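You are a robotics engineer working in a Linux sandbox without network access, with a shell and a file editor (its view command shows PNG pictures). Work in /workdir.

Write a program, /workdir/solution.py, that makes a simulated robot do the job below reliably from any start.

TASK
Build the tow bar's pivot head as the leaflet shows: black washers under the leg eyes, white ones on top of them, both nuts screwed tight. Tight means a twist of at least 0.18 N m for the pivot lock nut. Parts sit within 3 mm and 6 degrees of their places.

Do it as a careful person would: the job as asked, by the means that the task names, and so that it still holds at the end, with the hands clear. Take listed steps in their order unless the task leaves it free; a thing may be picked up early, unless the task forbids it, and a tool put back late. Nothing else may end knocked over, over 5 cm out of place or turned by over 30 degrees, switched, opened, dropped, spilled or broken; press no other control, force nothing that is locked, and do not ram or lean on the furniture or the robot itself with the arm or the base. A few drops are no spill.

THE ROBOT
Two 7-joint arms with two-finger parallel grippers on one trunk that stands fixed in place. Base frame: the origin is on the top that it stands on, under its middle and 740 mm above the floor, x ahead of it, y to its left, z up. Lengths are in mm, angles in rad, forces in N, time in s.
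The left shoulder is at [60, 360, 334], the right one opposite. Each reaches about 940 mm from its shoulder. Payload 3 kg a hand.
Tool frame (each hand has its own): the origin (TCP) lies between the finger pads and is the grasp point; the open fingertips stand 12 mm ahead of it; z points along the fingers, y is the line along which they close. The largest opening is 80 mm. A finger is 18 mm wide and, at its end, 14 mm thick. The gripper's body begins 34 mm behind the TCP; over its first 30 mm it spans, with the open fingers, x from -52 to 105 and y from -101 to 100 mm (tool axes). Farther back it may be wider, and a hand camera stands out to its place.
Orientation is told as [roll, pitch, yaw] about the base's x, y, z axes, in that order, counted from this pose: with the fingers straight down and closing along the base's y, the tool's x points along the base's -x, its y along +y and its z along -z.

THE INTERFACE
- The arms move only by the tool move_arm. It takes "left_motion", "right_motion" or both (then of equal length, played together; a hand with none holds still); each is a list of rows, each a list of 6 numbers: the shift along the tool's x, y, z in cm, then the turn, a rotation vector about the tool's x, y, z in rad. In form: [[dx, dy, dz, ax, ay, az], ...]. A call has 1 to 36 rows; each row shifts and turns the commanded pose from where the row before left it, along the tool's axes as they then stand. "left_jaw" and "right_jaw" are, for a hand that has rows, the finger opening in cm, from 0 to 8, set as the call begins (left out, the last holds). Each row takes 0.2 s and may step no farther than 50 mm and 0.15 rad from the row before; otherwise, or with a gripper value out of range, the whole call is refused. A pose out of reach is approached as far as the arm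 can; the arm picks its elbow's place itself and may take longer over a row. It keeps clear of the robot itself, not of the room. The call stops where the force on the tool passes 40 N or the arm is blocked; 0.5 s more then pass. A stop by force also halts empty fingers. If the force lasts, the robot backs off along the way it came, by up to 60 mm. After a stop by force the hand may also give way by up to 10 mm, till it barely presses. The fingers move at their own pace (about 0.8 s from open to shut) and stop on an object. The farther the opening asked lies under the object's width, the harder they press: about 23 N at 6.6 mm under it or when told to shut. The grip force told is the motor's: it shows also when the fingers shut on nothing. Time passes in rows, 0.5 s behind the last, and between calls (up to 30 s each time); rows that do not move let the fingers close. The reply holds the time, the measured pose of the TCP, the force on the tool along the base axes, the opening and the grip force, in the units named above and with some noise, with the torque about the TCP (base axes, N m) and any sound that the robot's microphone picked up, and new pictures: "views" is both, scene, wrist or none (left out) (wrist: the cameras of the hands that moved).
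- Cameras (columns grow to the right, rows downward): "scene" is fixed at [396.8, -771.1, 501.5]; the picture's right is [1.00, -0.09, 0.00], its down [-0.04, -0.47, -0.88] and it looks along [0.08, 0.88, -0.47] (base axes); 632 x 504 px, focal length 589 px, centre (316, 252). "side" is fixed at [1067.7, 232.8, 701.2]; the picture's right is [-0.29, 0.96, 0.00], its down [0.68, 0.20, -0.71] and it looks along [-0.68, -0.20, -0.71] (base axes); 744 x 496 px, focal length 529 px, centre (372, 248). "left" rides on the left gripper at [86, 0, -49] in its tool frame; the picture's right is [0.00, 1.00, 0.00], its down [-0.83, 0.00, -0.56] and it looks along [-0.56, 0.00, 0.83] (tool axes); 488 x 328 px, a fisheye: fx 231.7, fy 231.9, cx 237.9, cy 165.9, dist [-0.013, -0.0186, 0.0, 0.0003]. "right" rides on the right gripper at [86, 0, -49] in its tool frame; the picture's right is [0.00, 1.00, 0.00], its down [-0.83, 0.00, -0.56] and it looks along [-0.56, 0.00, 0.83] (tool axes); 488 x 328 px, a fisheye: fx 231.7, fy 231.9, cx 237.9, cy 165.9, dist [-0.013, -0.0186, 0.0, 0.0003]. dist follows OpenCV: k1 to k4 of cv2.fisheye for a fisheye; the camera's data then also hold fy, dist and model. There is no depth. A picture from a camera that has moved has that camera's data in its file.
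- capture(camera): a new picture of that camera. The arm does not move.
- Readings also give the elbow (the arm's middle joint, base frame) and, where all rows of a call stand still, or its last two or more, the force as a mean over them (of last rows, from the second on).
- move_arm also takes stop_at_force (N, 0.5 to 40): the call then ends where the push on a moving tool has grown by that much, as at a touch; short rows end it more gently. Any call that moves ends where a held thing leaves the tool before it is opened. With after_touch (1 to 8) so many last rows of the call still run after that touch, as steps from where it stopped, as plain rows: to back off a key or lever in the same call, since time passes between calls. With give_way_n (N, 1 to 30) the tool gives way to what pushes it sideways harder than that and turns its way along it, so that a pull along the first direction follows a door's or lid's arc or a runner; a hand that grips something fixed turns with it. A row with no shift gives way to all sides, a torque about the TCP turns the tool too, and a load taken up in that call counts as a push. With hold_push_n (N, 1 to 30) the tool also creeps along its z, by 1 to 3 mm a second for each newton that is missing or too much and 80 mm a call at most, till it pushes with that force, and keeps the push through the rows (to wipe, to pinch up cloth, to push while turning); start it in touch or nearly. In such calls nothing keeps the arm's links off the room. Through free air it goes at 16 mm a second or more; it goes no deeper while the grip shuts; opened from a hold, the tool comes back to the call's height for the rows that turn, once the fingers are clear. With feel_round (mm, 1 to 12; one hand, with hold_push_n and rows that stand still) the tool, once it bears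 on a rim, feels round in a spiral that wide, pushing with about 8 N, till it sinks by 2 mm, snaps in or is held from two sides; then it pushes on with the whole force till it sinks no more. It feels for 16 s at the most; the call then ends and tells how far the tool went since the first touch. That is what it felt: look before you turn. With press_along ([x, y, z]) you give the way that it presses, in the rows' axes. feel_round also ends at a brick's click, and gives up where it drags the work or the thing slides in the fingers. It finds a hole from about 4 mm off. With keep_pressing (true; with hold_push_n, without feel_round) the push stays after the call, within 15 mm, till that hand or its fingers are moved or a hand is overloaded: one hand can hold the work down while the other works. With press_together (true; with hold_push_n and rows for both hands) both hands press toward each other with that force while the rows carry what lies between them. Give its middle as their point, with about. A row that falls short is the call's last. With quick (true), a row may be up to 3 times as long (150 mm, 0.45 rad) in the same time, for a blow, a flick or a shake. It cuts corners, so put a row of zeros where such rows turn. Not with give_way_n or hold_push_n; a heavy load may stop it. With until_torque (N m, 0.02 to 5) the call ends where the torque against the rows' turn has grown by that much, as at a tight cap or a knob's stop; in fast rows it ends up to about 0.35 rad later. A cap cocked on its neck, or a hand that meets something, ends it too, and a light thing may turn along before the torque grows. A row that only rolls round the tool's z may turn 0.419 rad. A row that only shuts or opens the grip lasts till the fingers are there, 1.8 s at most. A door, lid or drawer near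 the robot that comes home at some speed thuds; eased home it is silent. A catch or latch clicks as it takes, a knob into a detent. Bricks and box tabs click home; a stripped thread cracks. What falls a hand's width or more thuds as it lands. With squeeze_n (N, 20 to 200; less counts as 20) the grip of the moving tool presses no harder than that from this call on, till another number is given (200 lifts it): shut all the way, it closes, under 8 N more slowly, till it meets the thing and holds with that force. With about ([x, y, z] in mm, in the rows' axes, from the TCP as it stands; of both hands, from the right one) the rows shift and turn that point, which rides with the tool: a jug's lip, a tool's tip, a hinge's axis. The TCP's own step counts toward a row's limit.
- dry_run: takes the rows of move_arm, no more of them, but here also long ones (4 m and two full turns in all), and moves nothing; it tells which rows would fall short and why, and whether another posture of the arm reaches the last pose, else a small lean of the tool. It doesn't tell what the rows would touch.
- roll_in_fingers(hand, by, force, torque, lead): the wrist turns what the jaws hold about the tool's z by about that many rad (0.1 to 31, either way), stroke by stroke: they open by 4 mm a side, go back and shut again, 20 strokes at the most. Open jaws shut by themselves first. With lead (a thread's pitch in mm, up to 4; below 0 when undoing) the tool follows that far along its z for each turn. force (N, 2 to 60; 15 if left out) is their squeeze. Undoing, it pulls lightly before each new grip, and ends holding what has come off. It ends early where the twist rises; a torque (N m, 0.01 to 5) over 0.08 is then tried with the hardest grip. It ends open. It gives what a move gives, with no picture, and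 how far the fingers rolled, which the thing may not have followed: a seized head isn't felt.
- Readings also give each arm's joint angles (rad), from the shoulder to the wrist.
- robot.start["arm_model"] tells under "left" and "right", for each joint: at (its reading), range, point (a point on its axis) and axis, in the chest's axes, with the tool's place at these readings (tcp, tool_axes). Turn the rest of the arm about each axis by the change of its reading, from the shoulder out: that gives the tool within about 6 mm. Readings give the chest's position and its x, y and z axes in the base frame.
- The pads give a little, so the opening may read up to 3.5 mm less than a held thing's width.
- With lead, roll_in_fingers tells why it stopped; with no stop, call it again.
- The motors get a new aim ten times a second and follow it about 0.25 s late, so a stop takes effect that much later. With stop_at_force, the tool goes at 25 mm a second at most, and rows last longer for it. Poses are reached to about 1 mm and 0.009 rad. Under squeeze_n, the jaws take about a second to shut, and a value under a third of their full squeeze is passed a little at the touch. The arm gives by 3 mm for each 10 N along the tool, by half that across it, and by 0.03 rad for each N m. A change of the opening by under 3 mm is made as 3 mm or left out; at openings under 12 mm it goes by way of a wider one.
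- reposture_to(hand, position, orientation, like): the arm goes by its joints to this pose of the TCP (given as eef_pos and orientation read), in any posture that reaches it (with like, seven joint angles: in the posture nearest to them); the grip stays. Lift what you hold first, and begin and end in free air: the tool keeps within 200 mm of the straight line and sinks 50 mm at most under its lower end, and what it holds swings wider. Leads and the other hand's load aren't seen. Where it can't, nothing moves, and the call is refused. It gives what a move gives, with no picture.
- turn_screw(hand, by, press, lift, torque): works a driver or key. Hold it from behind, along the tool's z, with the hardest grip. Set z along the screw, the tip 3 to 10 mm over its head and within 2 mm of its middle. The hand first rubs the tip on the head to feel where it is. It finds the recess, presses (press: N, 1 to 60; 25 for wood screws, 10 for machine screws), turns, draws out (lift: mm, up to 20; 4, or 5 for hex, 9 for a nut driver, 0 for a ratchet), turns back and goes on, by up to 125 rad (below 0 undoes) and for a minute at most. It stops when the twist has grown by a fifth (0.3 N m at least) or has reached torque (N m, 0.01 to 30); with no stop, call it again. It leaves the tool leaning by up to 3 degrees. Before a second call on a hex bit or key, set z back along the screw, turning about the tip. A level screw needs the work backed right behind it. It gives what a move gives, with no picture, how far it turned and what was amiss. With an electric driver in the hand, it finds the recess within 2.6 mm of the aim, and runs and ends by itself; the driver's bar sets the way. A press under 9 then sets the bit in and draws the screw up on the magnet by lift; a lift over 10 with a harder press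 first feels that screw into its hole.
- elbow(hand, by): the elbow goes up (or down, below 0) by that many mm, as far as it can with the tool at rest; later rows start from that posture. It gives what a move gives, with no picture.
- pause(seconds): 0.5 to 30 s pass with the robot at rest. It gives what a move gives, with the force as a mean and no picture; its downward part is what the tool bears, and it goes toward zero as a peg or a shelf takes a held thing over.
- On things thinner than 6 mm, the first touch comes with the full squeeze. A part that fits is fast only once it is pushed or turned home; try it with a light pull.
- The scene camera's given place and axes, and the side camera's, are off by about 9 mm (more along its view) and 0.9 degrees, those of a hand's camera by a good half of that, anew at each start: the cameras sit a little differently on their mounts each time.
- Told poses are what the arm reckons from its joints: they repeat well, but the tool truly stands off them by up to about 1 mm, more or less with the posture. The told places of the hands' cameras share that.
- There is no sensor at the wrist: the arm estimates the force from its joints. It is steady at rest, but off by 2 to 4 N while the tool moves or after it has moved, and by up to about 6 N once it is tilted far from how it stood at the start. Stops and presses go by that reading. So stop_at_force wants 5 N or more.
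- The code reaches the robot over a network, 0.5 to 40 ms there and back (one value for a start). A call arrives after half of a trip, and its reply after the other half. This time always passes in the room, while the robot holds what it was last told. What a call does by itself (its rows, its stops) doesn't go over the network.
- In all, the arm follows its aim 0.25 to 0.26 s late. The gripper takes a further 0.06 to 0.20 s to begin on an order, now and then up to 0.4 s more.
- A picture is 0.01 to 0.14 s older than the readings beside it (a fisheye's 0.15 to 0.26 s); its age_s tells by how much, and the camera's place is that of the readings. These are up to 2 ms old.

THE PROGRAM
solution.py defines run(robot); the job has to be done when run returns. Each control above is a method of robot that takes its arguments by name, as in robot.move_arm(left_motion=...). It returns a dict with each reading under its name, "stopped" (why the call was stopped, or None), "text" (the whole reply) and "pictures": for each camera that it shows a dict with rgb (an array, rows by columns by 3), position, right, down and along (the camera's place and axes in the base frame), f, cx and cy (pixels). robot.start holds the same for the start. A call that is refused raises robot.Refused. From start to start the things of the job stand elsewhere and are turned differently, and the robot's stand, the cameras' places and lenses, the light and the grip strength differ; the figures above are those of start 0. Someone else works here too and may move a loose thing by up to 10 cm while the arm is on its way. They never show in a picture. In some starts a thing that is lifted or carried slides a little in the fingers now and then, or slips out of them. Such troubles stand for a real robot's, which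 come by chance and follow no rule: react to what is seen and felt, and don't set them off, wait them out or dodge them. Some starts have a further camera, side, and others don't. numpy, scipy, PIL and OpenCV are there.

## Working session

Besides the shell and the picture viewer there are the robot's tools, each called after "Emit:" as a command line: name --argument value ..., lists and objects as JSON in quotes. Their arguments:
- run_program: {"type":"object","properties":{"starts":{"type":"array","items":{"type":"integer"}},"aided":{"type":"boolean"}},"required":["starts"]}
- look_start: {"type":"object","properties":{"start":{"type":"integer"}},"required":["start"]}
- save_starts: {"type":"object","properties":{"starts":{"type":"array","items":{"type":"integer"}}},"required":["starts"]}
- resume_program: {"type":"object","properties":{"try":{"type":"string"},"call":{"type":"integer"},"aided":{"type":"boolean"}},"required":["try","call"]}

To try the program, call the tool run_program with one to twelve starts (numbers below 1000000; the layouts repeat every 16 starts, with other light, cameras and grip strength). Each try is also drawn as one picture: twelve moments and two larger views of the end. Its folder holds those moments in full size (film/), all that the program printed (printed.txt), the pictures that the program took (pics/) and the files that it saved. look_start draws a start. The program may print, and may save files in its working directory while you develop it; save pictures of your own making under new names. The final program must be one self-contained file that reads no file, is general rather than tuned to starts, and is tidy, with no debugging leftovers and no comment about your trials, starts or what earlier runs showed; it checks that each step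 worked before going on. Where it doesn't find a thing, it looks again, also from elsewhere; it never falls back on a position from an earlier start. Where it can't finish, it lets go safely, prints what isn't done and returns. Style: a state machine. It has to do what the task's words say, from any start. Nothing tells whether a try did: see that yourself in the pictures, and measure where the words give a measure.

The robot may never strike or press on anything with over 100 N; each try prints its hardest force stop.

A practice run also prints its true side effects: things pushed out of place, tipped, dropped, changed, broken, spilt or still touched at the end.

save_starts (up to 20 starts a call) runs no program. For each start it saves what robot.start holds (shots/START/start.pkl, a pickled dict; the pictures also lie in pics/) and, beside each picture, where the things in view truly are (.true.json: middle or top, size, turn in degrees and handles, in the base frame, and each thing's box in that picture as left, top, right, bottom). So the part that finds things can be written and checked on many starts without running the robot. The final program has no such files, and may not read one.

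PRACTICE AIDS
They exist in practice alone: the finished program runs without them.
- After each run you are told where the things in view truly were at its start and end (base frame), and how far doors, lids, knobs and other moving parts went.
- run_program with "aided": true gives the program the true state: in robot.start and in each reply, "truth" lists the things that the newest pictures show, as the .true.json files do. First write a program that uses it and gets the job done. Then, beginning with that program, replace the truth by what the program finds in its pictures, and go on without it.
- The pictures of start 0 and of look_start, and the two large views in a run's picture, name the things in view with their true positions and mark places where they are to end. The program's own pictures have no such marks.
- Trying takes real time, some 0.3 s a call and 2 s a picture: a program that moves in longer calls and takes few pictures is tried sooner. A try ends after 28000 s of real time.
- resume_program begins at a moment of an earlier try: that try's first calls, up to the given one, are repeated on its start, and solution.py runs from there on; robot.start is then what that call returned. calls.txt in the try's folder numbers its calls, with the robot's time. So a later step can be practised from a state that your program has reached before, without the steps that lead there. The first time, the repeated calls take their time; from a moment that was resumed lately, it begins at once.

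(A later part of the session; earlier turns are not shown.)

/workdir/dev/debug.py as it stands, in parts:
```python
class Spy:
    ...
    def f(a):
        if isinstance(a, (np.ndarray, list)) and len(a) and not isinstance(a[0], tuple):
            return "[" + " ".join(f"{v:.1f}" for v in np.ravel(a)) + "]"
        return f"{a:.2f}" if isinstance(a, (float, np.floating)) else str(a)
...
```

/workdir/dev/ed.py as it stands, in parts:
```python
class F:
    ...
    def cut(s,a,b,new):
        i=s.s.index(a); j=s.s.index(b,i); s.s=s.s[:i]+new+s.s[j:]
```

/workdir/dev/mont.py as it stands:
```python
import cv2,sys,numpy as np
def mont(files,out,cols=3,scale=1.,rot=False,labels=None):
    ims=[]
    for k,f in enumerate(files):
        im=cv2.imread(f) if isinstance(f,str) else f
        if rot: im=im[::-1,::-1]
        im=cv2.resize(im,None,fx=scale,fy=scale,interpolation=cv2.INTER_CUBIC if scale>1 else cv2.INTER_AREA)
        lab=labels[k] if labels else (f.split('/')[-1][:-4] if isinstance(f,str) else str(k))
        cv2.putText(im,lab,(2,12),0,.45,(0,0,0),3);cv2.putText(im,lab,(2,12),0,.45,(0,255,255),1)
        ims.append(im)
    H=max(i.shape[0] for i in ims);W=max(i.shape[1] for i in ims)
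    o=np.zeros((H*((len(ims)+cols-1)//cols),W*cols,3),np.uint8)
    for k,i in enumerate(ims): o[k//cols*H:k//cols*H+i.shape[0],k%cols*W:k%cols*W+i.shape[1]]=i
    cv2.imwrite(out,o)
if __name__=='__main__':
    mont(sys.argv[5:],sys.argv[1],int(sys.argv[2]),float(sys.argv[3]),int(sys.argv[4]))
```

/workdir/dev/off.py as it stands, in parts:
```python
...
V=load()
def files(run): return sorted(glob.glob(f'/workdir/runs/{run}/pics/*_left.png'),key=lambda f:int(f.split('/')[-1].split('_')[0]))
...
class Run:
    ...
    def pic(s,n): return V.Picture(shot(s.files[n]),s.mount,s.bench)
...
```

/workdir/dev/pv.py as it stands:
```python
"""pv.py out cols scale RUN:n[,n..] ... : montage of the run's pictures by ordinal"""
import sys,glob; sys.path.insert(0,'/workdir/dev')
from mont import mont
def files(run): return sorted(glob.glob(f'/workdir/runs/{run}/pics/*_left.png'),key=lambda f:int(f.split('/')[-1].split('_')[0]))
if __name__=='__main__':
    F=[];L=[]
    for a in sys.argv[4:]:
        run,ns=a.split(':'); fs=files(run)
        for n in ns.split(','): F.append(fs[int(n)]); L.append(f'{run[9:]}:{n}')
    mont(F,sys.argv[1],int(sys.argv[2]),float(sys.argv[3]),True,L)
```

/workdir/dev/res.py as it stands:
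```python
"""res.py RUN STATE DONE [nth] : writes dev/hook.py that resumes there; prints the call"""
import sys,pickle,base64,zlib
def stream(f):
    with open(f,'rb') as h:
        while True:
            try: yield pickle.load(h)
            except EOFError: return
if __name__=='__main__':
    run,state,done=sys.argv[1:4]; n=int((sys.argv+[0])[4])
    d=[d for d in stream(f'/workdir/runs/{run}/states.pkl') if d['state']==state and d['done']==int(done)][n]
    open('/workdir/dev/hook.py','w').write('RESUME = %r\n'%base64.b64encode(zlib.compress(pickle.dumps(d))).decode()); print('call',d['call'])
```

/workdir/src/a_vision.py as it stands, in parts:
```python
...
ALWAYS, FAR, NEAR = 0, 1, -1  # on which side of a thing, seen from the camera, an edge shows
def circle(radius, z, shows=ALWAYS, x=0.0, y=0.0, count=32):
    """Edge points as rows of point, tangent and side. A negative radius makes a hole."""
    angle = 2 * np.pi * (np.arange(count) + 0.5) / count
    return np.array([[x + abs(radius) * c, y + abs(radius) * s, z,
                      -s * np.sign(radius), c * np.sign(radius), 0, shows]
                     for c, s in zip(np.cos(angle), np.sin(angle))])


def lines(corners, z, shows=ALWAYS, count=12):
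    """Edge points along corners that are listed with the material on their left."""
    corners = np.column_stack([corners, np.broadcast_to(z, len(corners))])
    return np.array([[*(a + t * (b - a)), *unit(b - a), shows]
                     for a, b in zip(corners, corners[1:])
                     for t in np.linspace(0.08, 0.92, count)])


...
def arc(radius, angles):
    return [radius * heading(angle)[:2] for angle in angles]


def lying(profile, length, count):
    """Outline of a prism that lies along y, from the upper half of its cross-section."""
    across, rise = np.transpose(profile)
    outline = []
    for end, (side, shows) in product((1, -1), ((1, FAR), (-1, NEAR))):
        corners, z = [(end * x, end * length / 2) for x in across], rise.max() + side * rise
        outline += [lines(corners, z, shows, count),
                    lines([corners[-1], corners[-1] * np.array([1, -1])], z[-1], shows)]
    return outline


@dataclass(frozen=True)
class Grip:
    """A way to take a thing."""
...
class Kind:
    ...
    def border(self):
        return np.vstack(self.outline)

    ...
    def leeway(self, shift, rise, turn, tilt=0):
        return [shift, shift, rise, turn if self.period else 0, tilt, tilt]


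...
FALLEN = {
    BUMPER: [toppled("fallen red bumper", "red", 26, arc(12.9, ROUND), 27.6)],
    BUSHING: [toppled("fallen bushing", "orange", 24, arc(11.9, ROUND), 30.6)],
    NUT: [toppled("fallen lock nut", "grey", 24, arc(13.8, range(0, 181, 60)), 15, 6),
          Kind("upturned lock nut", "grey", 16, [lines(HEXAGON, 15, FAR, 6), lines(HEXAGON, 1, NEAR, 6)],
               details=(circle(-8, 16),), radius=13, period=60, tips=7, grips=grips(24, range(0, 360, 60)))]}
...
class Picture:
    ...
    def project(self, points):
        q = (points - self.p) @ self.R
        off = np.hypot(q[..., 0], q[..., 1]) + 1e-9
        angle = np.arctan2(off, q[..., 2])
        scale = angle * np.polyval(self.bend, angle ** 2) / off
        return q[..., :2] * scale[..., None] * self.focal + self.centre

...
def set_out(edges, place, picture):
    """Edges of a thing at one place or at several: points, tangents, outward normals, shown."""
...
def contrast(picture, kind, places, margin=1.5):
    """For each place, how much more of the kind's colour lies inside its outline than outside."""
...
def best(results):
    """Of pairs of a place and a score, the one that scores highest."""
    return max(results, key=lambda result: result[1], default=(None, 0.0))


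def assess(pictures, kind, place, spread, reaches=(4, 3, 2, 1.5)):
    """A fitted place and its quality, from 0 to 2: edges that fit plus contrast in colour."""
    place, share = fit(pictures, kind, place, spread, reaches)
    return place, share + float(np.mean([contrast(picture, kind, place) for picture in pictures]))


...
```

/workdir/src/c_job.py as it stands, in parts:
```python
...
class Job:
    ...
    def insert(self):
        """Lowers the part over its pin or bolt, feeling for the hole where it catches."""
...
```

```bash
cd /workdir; python3 dev/lg.py 039_start58 12 13 | cut -c1-330 | head -24; echo; python3 dev/lg.py 039_start36 12 13 | cut -c1-330 | head -24
```

```text
CHO12#1370|[(0.67,713,142)]|[713 142 4]1.64p303|[719 146 -12 114]0.85p303|[714 142 3 18]1.04p303|ab [714 142 22] 15.13 0  0.72 p304|dn -0.4F|gr 23.20 [1 0 -17 -15]|DROP lock nut [696 132 101] REC|[696 132 101] 0 SEA| p306
CHO12#1396|[(0.77,660,194)]|[660 195 5]1.64p308|[666 194 -9 103]0.89p308|[660 195 4 17]0.99p308|ab [660 195 22] 14.62 0  0.66 p309|dn -0.8F|gr 23.20 [0 0 -17 -14]|DROP lock nut [520 60 100] REC|[520 59 101] 0 SEA| p311
CHO12#1422|[(0.39,708,135)]|[710 134 4]1.74p313|[710 129 -5 36]0.76~[709 133 -3 35 2 2]0.92p313|[711 129 -3 6]0.94p313|ab [710 134 22] -114.56 0  0.78 p314|dn 0.5F|gr 23.20 [0 0 -18 115]|ih [0 0 0 0 1 1] 0.70|y 0.77 p315|lo 65.55T|felt 65.56 [0 4] [-1 -1]|lo 65.56T|!! 1448 move_arm the torque grew by the amount asked|!! 1449 mov
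CHO13#1564|[(0.15,510,-2)]|[518 3 11]0.58p319|[511 -1 -1 44]1.03~[506 -3 -8 46 4 4]1.24p319|[511 0 8 23]0.77~[507 -2 4 23 -18 18]0.92p319|[510 -7 -9]0.60~[500 -2 -4 0 -10 30]0.73p321|[510 -1 -2 137]0.59~[510 -1 0 141 -2 2]0.84p321|[512 -4 0 21]0.55~[504 4 13 22 -1 27]0.73p321
CHO13#1572|[(0.09,314,-32)]
SUR13#1572
CHO13#1592|[(0.15,497,8)]|[512 -1 5]0.56p333|[508 2 0 144]0.77~[507 3 -4 146 1 -1]1.04p333|[510 0 5 10]0.63p333|[516 1 9]0.67p335|[510 -1 0 53]0.95~[510 0 -1 50 5 6]1.26p335|[508 -1 -2 22]0.71~[503 -4 4 21 -17 32]0.82p335|ab [516 6 18] -130.04 14  0.47 p336|dn -0.1F|gr 15.70 [3 0 -20 -179 -7 14] SET|spot [618 143] [0]|set down [
CHO13#1617|[(1.1,619,143)]|[623 146]0.54p339|[620 144 4 51]1.21~[620 145 7 52 1 1]1.35p339|[620 142 7 34]0.58p339|ab [625 151 23] -128.64 14  0.75 p340|dn 0.1F|gr 15.70 [3 0 -21 -180 0 14] SET|spot [618 143] [0]|set down [618 143] [624 150 23] -128.64 14.32 True
CHO13#1638|[(1.1,619,144)]|[614 137 -11]0.50p343|[621 146 9 52]1.20~[619 145 5 53]1.38p343|[615 139 -6 21]0.61p343|[619 151 15]0.43~[608 144 3 0 -11 28]0.88p345|[619 140 -4 114]0.66p345|[618 139 -7 48]0.63p345|[622 145]0.56p347|[618 143 4 54]1.19~[618 143 6 53]1.36p347|[620 143 12 33]0.58p347|[617 137 1]0.58p349|[618 143 6 51]1.
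CHO13#1654|[(0.1,476,-179)]
SUR13#1654
CHO13#1674|[(0.22,618,141)]|[614 149 -4]0.52p361|[616 146 1 144]0.91p361|[615 147 3 13]0.57~[612 146 2 11 1 10]0.71p361|[617 144 4]0.47~[627 140 18 0 -30 -13]0.74p363|[612 142 -12 49]0.91~[618 144 4 44 5 5]1.17p363|[611 141 -13 26]0.70p363|[612 150 -12]0.54p365|[616 146 -1 143]1.00p365|[617 146 5 10]0.59p365
CHO13#1686|[(0.13,426,-82)]|[435 -107 54]0.36p367|[416 -101 13 40]0.78p367|[408 -100 -1 49]0.51~[420 -101 30 47 16 18]0.68p367|[409 -95 1]0.26p369|[426 -103 8 146]0.64~[408 -113 -18 143 -17 13]0.84p369|[423 -105 9 34]0.51~[422 -112 7 34 -48 21]0.68p369
CHO13#1694|[(0.1,303,10)]|[311 35 1]0.23p371|[318 8 39 46]0.76p371|[318 13 50 41]0.52p371|[303 -11 2]0.34p373|[307 -10 -2 46]1.01~[315 0 18 46 -3 -3]1.17p373|[311 -4 15 14]0.71~[313 -2 16 16 5 -7]0.82p373|[344 6 71]0.31p375|[306 5 11 135]0.58~[343 6 64 137 -2 1]0.74p375|[304 4 10 45]0.45~[318 23 22 44 8 -44]0.56p375
CHO13#1706|[(0.1,348,12)]|none 0 p376
CHO13#1708|[(0.08,311,-29)]|none 0 p377
CHO13#1710|[(0.08,483,-179)]|[483 -176 30]0.22p379|[474 -170 5 43]0.69~[474 -167 18 38 26 21]0.94p379|[474 -169 9 14]0.57p379|[456 -186 -7]0.17~[476 -161 23 0 11 2]0.31p381|[480 -171 15 41]0.79p381|[469 -176 -8 1]0.57p381|[478 -180 -14]0.21p383|[469 -164 -6 40]0.67~[474 -167 9 38 19 15]0.90p383|[471 -165 4 9]0.55p383
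CHO13#1722|[(0.08,362,29)]|none 0 p384
CHO13#1724|[(0.07,420,-78)]
SUR13#1724
GIV13#1724


CHO12#1296|[(0.61,748,175)]|[748 174 5]1.58p381|[753 180 -12 161]0.85p381|[748 174 4 15]1.05p381|ab [749 175 22] 74.44 0  0.38 p382|dn 0.2F|gr 23.20 [0 -1 -18 -74]|DROP lock nut [711 154 101] REC|[710 153 101] 0 SEA| p384
CHO12#1322|[(0.65,695,226)]|[695 227 5]1.60p386|[698 230 -6 138]0.90~[690 222 6 136 -46 44]1.05p386|[695 227 4 16]1.10p386|ab [696 228 22] 14.33 0  0.59 p387|dn 0.0F|gr 23.20 [0 0 -18 -14]|DROP lock nut [500 31 101] REC|[500 32 100] 0 SEA| p389
CHO12#1346|[(0.59,704,147)]|[704 147 4]1.71p391|[701 142 -10 135]0.85p391|[704 147 3 47]1.02p391|ab [704 147 22] -135.29 0  0.81 p392|dn -0.3F|gr 23.20 [0 0 -17 135]|ih [0 0 0 0 0 -1] 0.80|y 0.57 p393|lo 66.47T|felt 66.37 [0] [-1 0 2]|lo 66.37T|!! 1372 move_arm the torque grew by the amount asked|!! 1380 move_arm the torque grew
CHO13#1459|[(0.12,363,45)]
SUR13#1459
CHO13#1479|[(0.25,529,64)]|[516 58 -6]0.56p407|[523 55 1 140]0.99~[522 55 -2 139 -2 1]1.19p407|[522 54 8 42]0.52~[525 55 8 41 -2 -7]0.75p407|[529 59 17]0.49~[528 68 1 0 25 2]0.89p409|[526 62 13 47]0.61~[516 57 -5 45 8 8]0.83p409|[519 56 -4 1]0.60p409|[521 55 8]0.55~[515 72 -9 0 47 4]0.78p411|[526 54 6 139]0.82~[522 54 2 140 -5 4
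CHO13#1491|[(0.14,372,56)]|[387 50 33]0.21~[389 48 35 0 -9 -10]0.36p413|[385 52 51 52]0.65~[388 51 56 51 14 18]0.86p413|[376 66 -3 22]0.43~[406 55 57 22 -23 -32]0.58p413|[357 41 11]0.27p415|[372 40 13 51]0.81~[389 60 33 49 5 5]0.93p415|[371 40 14 26]0.51~[378 45 26 28 8 -23]0.70p415|[379 39 42]0.43p417|[384 39 40 141]0.58p417|[3
CHO13#1503|[(0.12,386,74)]|[401 61 53]0.30p419|[389 66 40 141]0.74p419|[387 62 37 20]0.44~[391 65 42 20 37 -30]0.62p419
CHO13#1507|[(0.07,398,26)]|none 0 p420
CHO13#1509|[(0.06,416,48)]|none 0 p421
CHO13#1511|[(0.05,379,-37)]|none 0 p422
CHO13#1513|[(0.05,458,-71)]|[435 -82 4]0.49p424|[450 -77 15 139]0.96p424|[467 -74 47 52]0.53p424|[447 -80 14]0.37p426|[451 -84 13 134]0.84~[451 -84 13 138]1.06p426|[452 -81 19 51]0.83p426|[457 -53 3]0.55p428|[446 -77 7 137]1.01p428|[468 -75 50 47]0.52p428
CHO13#1525|[(0.05,443,17)]
SUR13#1525
CHO13#1545|[(0.29,531,66)]|[517 56 -1]0.39~[524 56 4 0 -5 -22]0.64p440|[521 56 -3 140]0.98~[522 56 -1 139 -1 1]1.09p440|[524 56 10 43]0.56p440|[520 57 -6]0.60~[530 69 4 0 27 4]0.88p442|[524 56 2 37]0.67~[522 58 0 42 6 5]0.85p442|[519 54 -2 5]0.50~[516 52 -2 4 -20 29]0.72p442|[520 55 5]0.49~[520 64 -1 0 16 22]0.76p444|[522 56 0 1
CHO13#1557|[(0.12,375,64)]|[387 62 3]0.34p446|[388 58 19 51]0.86p446|[376 49 -1 27]0.60p446|[397 44 2]0.13~[405 59 33 0 -18 -37]0.32p448|[346 67 -23 52]0.44~[345 68 -23 51 11 13]0.59p448|[392 58 31 -7]0.37~[381 52 28 -9 10 15]0.52p448
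CHO13#1566|[(0.23,405,50)]|none 0 p449
CHO13#1568|[(0.08,385,21)]|none 0.02 p450
CHO13#1570|[(0.08,442,17)]|[459 25 31]0.19p452|[438 22 15 37]0.37~[437 26 12 37 10 7]0.49p452|[441 29 25 -10]0.35p452
CHO13#1574|[(0.05,418,-38)]|[398 -46 13]0.11p454|[406 -48 20 51]0.55p454|[403 -49 15 21]0.27p454
CHO13#1578|[(0.05,389,127)]|none 0 p455
CHO13#1580|[(0.05,68,-268)]
SUR13#1580
```

```bash
cd /workdir; python3 dev/pv.py tmp/a.png 3 1 039_start58:318,319,335,336,338,339 039_start36:406,407,409
```

```text
(no output)
```

View /workdir/tmp/a.png

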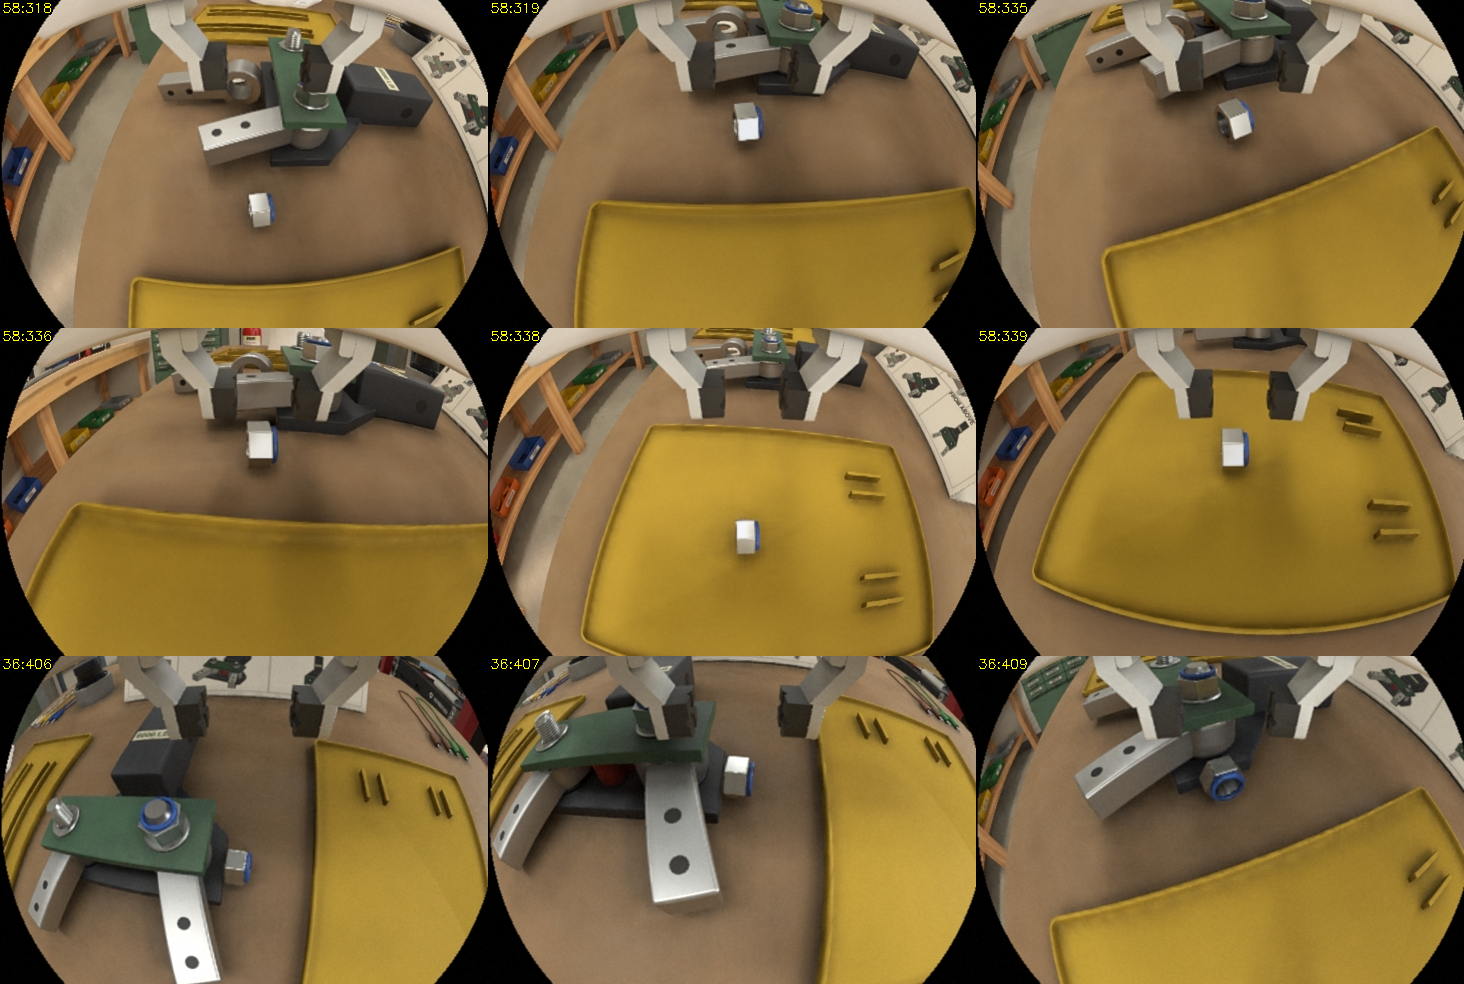

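```bash
cd /workdir; for d in runs/0[0-3]*; do [ -f $d/log.txt ] || continue; if grep -q 'DROP\|RESUME=' $d/log.txt $d/solution.py 2>/dev/null; then continue; fi; n=$(grep -c '^GRASP' $d/log.txt); r=$(grep -B4 '^RECOVER' $d/log.txt | grep -E '^(GRASP|CARRY|INSERT|SET_DOWN|TIGHTEN|HOOK|LOCATE)|left the tool' | awk '{printf "%s%s ", substr($1,1,3), $2}'); echo "$(basename $d) g=$n $r"; done | cut -c1-200
```

```text
015_start0 g=13 CAR7 !!268 
015_start4 g=17 GRA8 GRA8 
016_start4 g=0 
017_start4 g=0 
018_start4 g=1 
019_start17 g=15 GRA6 GRA6 GRA6 GRA6 GRA6 GRA6 GRA6 GRA6 GRA6 
019_start18 g=12 
019_start19 g=15 
019_start22 g=17 CAR4 !!158 GRA4 GRA4 GRA4 INS10 
019_start23 g=13 CAR4 !!157 
019_start26 g=10 !!466 
019_start28 g=12 
019_start30 g=16 CAR3 !!136 CAR4 !!214 
020_start30 g=1 CAR3 !!21 
021_start30 g=1 
022_start30 g=1 
023_start30 g=0 
024_start30 g=0 
025_start30 g=0 
026_start30 g=0 
027_start6 g=0 
028_start33 g=11 
028_start34 g=3 CAR2 !!105 SET2 
028_start38 g=18 !!92 CAR2 SET2 
028_start40 g=1 CAR0 !!47 SET0 
028_start44 g=17 
028_start46 g=17 
029_start44 g=0 
030_start44 g=0 
033_start38 g=0 
034_start38 g=0 
034_start44 g=0 
035_start38 g=1 
035_start44 g=2 
036_start38 g=0 
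037_start54 g=2 
038_start49 g=15 
038_start50 g=21 
038_start51 g=16 
038_start53 g=37 HOO7 !!486 
038_start55 g=15 
038_start58 g=17 
038_start60 g=17 
038_start70 g=17 CAR5 !!192 SET5 
```

```bash
cd /workdir; cat dev/data.py | head -60; cat > dev/e17.py <<'E'
from off import *
CASES=[('039_start58',(318,319),(511,-1,0,44)),('039_start58',(334,335),(510,-1,0,53)),('039_start58',(338,339),(620,144,4,51)),('039_start58',(360,361),(618,143,4,54)),('039_start36',(406,407),(523,55,0,140)),('039_start36',(408,409),(523,55,0,140))]
K=V.FALLEN[V.NUT][0]
rows=[]
for run,ns,g in CASES:
    r=Run(run); P=[r.pic(n) for n in ns]
    pl,q=V.best(V.assess(P,K,np.array([*g[:3],g[3]+d,0,0.]),K.leeway(3,0,8),(6,5,4,3,2,1.5)) for d in (-10,0,10))
    print(run,ns,pl.round(1),round(q,2),[round(float(V.contrast(p,K,pl)[0]),2) for p in P])
    row=[]
    for p,n in zip(P,ns):
        c=p.project(pl[:3]+12*V.UP).astype(int); S=5; h=32
        im=cv2.imread(r.files[n]); im=cv2.copyMakeBorder(im,h,h,h,h,0)[c[1]:c[1]+2*h,c[0]:c[0]+2*h]; im=cv2.resize(im,None,fx=S,fy=S,interpolation=cv2.INTER_CUBIC)
        pts,_,_,sh=V.set_out(K.edges,pl,p)
        for u in p.project(pts[sh]): cv2.circle(im,tuple(((u-c+h+.5)*S).astype(int).tolist()),1,(0,0,255),-1)
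        row.append(im[::-1,::-1])
    rows.append(np.hstack(row))
cv2.imwrite('../tmp/a.png',np.vstack([np.hstack(rows[k:k+2]) for k in range(0,len(rows),2)]))
E
cd dev; python3 e17.py
```

```text
import sys; sys.path.insert(0,'/workdir/dev'); sys.path.insert(0,'/workdir')
import pickle,glob,json,numpy as np,cv2
from mont import mont
def log(s): return pickle.load(open(glob.glob(f'/workdir/runs/01[34]_start{s}/log.pkl')[0],'rb'))
def truth(s):
    T={}
    for f in glob.glob(f'/workdir/shots/{s}/pics/*.true.json'):
        for t in json.load(open(f))['things']: T[(t['name'],tuple(t['centre']))]=t
    return list(T.values())
def yoke_truth(s):
    y=[t for t in truth(s) if 'bar yoke' in t['name']][0]; a=np.radians(y['yaw'])
    return np.array(y['centre'][:2])-66.5*np.array([-np.sin(a),np.cos(a)]),y['yaw']
def overlay(V,pic,edges,place,size=260,half=None):
    P,T,_,sh=V.set_out(edges,place,pic); uv=pic.project(P); c=(uv.max(0)+uv.min(0))/2; half=half or (uv.max(0)-uv.min(0)).max()*.65; k=size/2/half
    g=(np.arange(size)-size/2+.5)/k; im=V.sample(pic.rgb,np.stack(np.meshgrid(c[0]+g,c[1]+g),-1),cv2.INTER_CUBIC)
    im=np.ascontiguousarray(np.clip(im*110/pic.bench[1],0,255).astype(np.uint8)[...,::-1])
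    q,n,ok=pic.edges_near(P,T,1.5); e=np.abs(((uv-q)*n).sum(1))
    for a,o,s,ee in zip(uv,ok,sh,e):
        if s: cv2.circle(im,tuple(int(x) for x in (a-c)*k+size/2),1,(0,255,0) if o and ee<.6 else (0,0,255),-1)
    return im[::-1,::-1].copy()
039_start58 (318, 319) [511.5  -1.    0.   43.8   0.    0. ] 1.03 [0.6, 0.55]
039_start58 (334, 335) [510.5  -1.    0.   54.1   0.    0. ] 0.97 [0.33, 0.3]
039_start58 (338, 339) [619.7 144.5   4.   51.2   0.    0. ] 1.23 [0.56, 0.39]
039_start58 (360, 361) [618.4 143.8   4.   52.8   0.    0. ] 0.7 [0.1, 0.04]
039_start36 (406, 407) [522.6  55.6   0.  138.8   0.    0. ] 0.75 [0.12, 0.11]
039_start36 (408, 409) [522.3  55.5   0.  140.1   0.    0. ] 0.58 [-0.09, 0.16]
```

View /workdir/tmp/a.png

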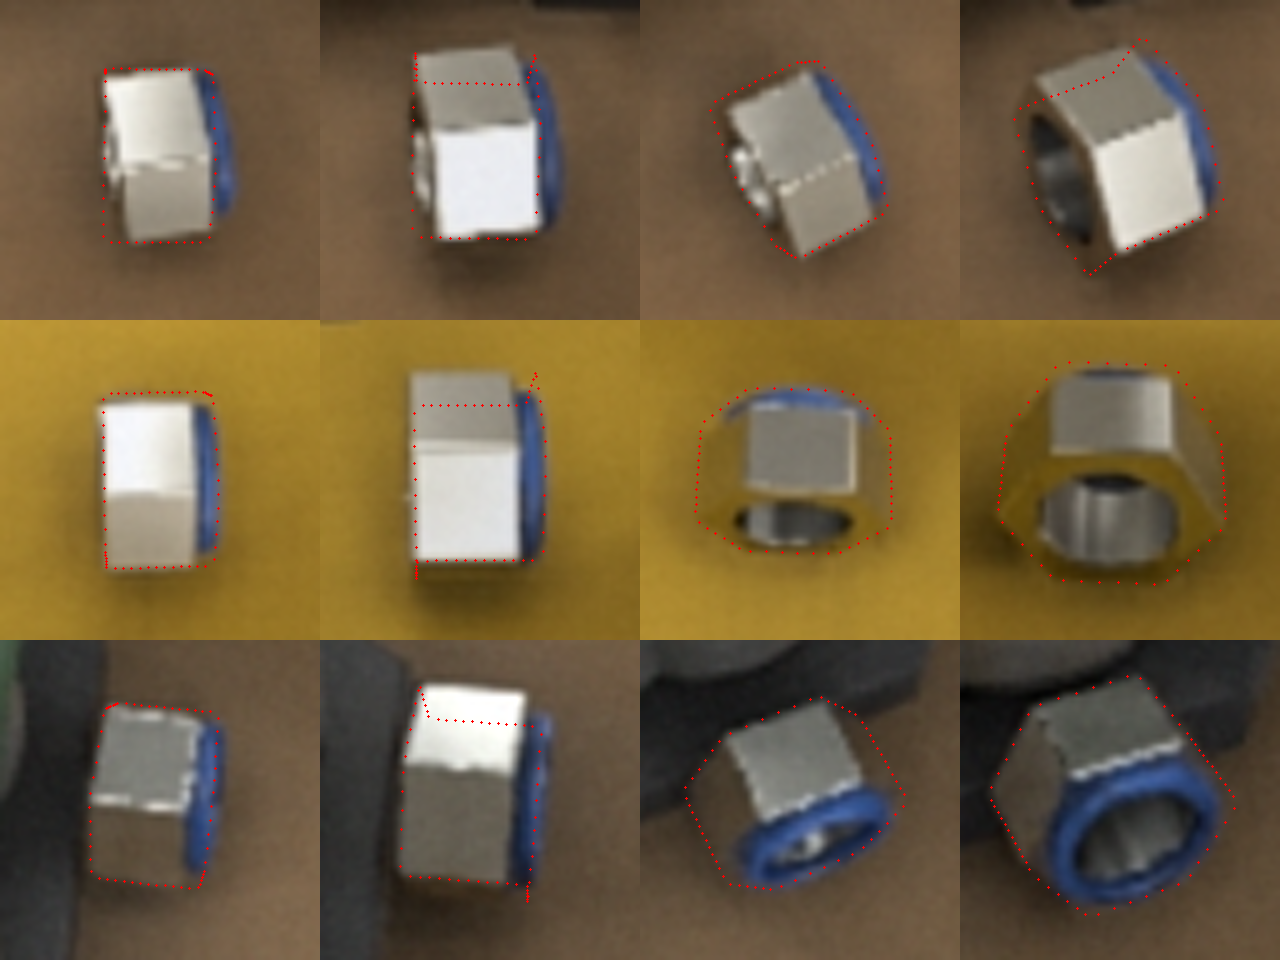

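```bash
cd /workdir; for r in 36 40 53; do python3 dev/lg.py 039_start$r 3 3 | cut -c1-700 | head -5; done; python3 dev/lg.py 039_start58 5 8 | cut -c1-380 | head -30
```

```text
CHO3#601|[(0.67,357,-226)]|[357 -226 12]1.60p163|ab [357 -226 22] -60 0  0.65 p164|dn -0.4F|gr 44.10 [0 0 -9 60]|DROP black thrust washer [486 -2 100] REC|[486 -2 100] 0|y 0.11 p166 LOC|located [463 -11 0 51] 0.93 p168|y 0.80 p170|seated [0] 0.56 False|caught? [0 0 26 0 3] 0.61|y 0.80 p172|seated [0 0 -1] 0.57 False|caught? [0 0 2 0 -3 4] 0.53 SEA| p174
CHO3#642|[(0.65,295,-291)]|[294 -291 12]1.71p176|ab [295 -291 22] -195 0  0.68 p177|dn 0.6F|gr 45.10 [0 0 -10 -165]|ih [1 1 0 0 0 -1] 0.70|y 0.93 p178|lo 32.45F|y 0.86 p180|seated [1 0 0 0 -1] 0.90 True

CHO3#184|[(0.5,355,-213)]|[357 -213 11]1.35~[356 -213 13 0 -1 2]1.47p49|ab [356 -213 22] -30 0  0.62 p50|dn 0.1F|gr 43.90 [0 0 -9 30]|DROP black thrust washer [470 5 100] REC|[470 5 100] 0|y 0.08 p52 LOC|located [448 7 0 56] 0.87 p54|y 0.85 p56|seated [0 0 -1] 0.51 False|caught? [0 0 24 0 6 1] 0.56|y 0.91 p58|seated [0 0 -1] 0.57 False|caught? [-1 0 26] 0.65 SEA| p60
CHO3#228|[(0.49,291,-276)]|[291 -277 12]1.67p62|ab [291 -276 22] -195 0  0.72 p63|dn 0.8F|gr 45.10 [0 0 -10 -165]|ih [0 0 0 0 -3] 0.70|y 0.90 p64|lo 32.16F|y 0.95 p66|seated [1 1 0 0 -1 1] 0.91 True

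CHO3#308|[(0.64,324,-263)]|[323 -263 13]1.54p90|ab [323 -263 22] -30 0  0.73 p91|dn -0.5F|gr 43.90 [0 1 -9 29]|!! 321 move_arm the force on the tool passed its limit at 40 N (the readings are from after the stop)|DROP black thrust washer [410 -68 84] REC|[410 -69 84] 0 SEA| p93
CHO3#331|[(0.54,442,-70)]|[443 -70]1.67p95|ab [444 -72 12] -45 -45  0.96 p96|dn 3.4T|gr 43.60 [8 0 -13 45 0 -45] SET|spot [387 123] [9 11 4 13 1 6 1 1 1 4 0 12 1 14 6 18 13 19 14 16 6 12 3 3]|set down [387 123] [390 125 15] 30 -44.98 True
CHO3#353|[(1.1,387,123)]|[387 122 -1]1.56p99|ab [387 122 9] -105 0  0.81 p100|dn 3.4T|gr 45.10 [0 0 -13 105]|ih [0 0 0 0 0 -1] 0.68|y 0.05 p101 LOC|located [418 -3 0 58] 0.89 p103|ih [0] 0.73|y 0.79 p104|lo 28.89F|y 0.94 p106|seated [1 1 0 0 -1 1] 0.96 True

CHO5#627|[(0.91,608,154)]|[608 155 3 45]1.84p122|ab [632 130 30] -45.18 0  0.69 p123|dn -0.0F|gr 25.60 [-34 0 -26 90]|DROP leg eye [497 -9 110]|!! 644 heard: thud REC|[498 -9 110] 0 SEA| p125
CHO5#653|[(0.86,555,102)]|[554 101 4 45]1.66p127|ab [578 77 30] -45 0  0.70 p128|dn -0.1F|gr 25.60 [-34 0 -26 90]|ih [0 1 1 0 -1] 0.70|y 0.88 p129|lo 15.90T|y 0.83 p131|leg [-1.3 0.8 1.4 0.2 2.2 6.5] 1.26|seated [-1 1 1 0 2 6] 1.25 True
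CHO6#683|[(0.61,457,18)]|[458 18 1 57]1.45p133|ab [457 18 26] 27.55 0  0.73 p134|dn 8.9T
CHO6#693|[(1.0,457,18)]|[458 18 0 56]1.58p136|ab [462 22 25] 41.51 -25  0.85 p137|dn 13.0T
CHO6#702|[(1.0,458,18)]|[458 18 -1 57]1.61p139|ab [461 22 25] 56.85 -25  0.79 p140|dn 11.7T
CHO6#714|[(1.0,458,18)]|[458 17 1 57]1.51p142|ab [457 18 26] 26.77 0  0.71 p143|dn 8.7T
CHO6#724|[(1.0,457,18)]|[458 18 -1 57]1.60p145|ab [463 19 25] 11.76 -25  0.83 p146|dn 12.8T
CHO6#736|[(1.0,457,18)]|[458 18 -1 57]1.49p148|ab [458 18 26] -77.93 0  0.70 p149|dn -0.1F|gr 44.80 [0 0 -26 135]|DROP leg eye [408 -40 109] REC|[408 -40 110] 44.80 SEA| p151
CHO6#762|[(0.36,284,-234)]|[279 -230 -6 293]1.08p153
CHO6#766|[(0.34,216,-288)]|[207 -286 -6 114]1.02p155
CHO6#830|[(0.08,599,47)]
SUR6#830
CHO6#850|[(0.34,204,-276)]|[208 -286 -6 10]1.15p167
CHO6#854|[(0.3,283,-234)]|[280 -231 -5 324]1.14p169
CHO6#858|[(0.07,388,-63)]|[388 -66 51 218]0.42p171
CHO6#862|[(0.06,312,38)]|none 0.02 p172
CHO6#864|[(0.05,275,25)]|none 0.02 p173
CHO6#866|[(0.04,408,-80)]|none 0.04 p174
CHO6#868|[(0.04,234,41)]|none 0.02 p175
CHO6#870|[(0.04,256,-345)]|none 0.02 p176
CHO6#872|[(0.03,759,442)]
SUR6#872
CHO6#892|[(0.32,284,-232)]|[279 -230 -6 292]1.19p188
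CHO6#896|[(0.28,212,-286)]|[208 -286 -6 12]1.02p190
CHO6#900|[(0.11,412,-76)]|[401 -61 49 38]0.44p192
CHO6#904|[(0.06,319,38)]|none 0.04 p193
CHO6#906|[(0.05,723,134)]|none 0.01 p194
CHO6#909|[(0.05,447,-106)]|none 0.02 p195
CHO6#911|[(0.04,352,-7)]|none 0.02 p196
```

```bash
cd /workdir; python3 dev/pv.py tmp/a.png 3 1 039_start36:169,170,173 039_start40:55,57,60 039_start58:133,150,151
```

```text
(no output)
```

View /workdir/tmp/a.png

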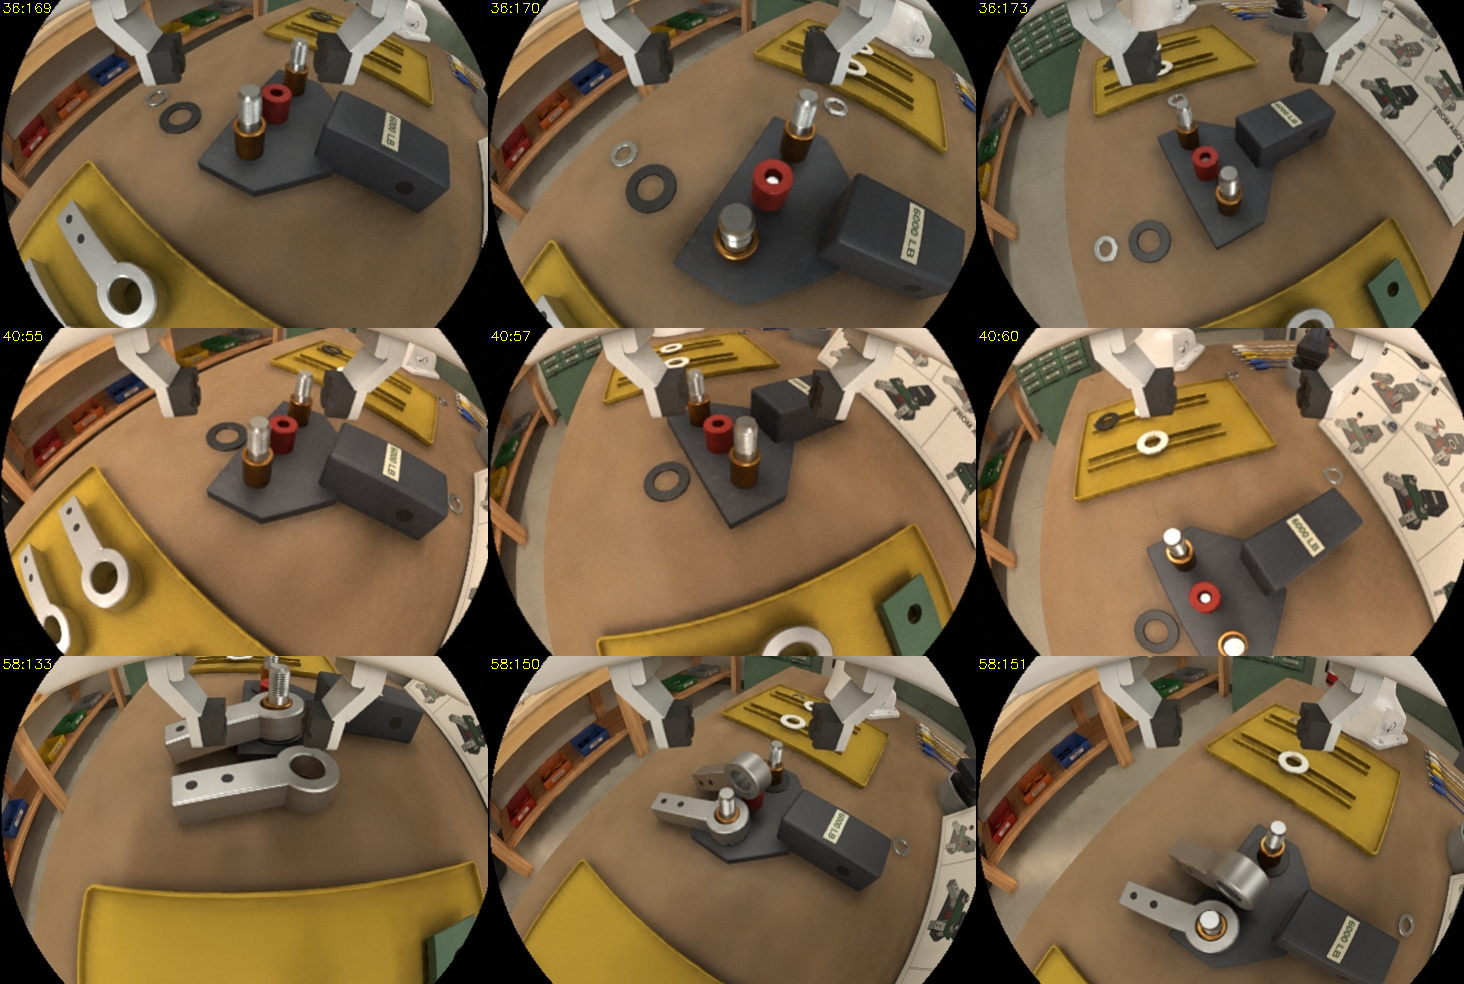

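```bash
cd /workdir; cp -r src tmp/src_v4; cat > tmp/ed1.py <<'E'
import sys; sys.path.insert(0,'dev')
from ed import F
with F('src/a_vision.py') as f:
    f.cut('def lying(profile','@dataclass(frozen=True)\nclass Grip','''def arch(radius, y, axis, shows=ALWAYS, count=1):
    """Edge points along the top of a circle that stands across y, its middle at the height axis."""
    across, rise = np.transpose(arc(radius, range(18, 163, 12)))
    return lines([(np.sign(y) * x, y) for x in across], axis + rise, shows, count)


def lying(radius, length):
    """Outline of a cylinder that lies along y."""
    outline = []
    for end, (side, shows) in product((1, -1), ((1, FAR), (-1, NEAR))):
        rim = arch(radius, end * length / 2, 0, shows)
        rim[:, [2, 5]] = rim[:, [2, 5]] * side + (radius, 0)
        x, y, z = rim[-1, :3]
        outline += [rim, lines([(x, y), (x, -y)], z, shows)]
    return outline


''')
E
sed -n 1,40p dev/ed.py; python3 - <<'E'
import sys; sys.path.insert(0,'/workdir/dev')
from off import *
np.set_printoptions(precision=1,suppress=True,linewidth=150)
print(V.FALLEN[V.BUSHING][0].border[[0,1,11,12,23,24,35,36]])
E
```

```text
class F:
    def __init__(s,p): s.p='/workdir/'+p; s.s=open(s.p).read()
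    def __enter__(s): return s
    def __exit__(s,t,*a):
        if t is None: open(s.p,'w').write(s.s)
    def sub(s,a,b,many=False):
        assert a in s.s,('missing',a)
        assert many or s.s.count(a)==1,('many',a)
        s.s=s.s.replace(a,b)
    def cut(s,a,b,new):
        i=s.s.index(a); j=s.s.index(b,i); s.s=s.s[:i]+new+s.s[j:]
[[ 11.2  15.3  15.8  -0.4   0.    0.9   1. ]
 [ 10.2  15.3  18.   -0.6   0.    0.8   1. ]
 [-10.4  15.3  17.7  -0.4   0.   -0.9   1. ]
 [-11.3  12.9  15.6   0.   -1.    0.    1. ]
 [-11.3 -12.9  15.6   0.   -1.    0.    1. ]
 [ 11.2  15.3   8.   -0.4   0.   -0.9  -1. ]
 [-10.4  15.3   6.1  -0.4   0.    0.9  -1. ]
 [-11.3  12.9   8.2   0.   -1.    0.   -1. ]]
```

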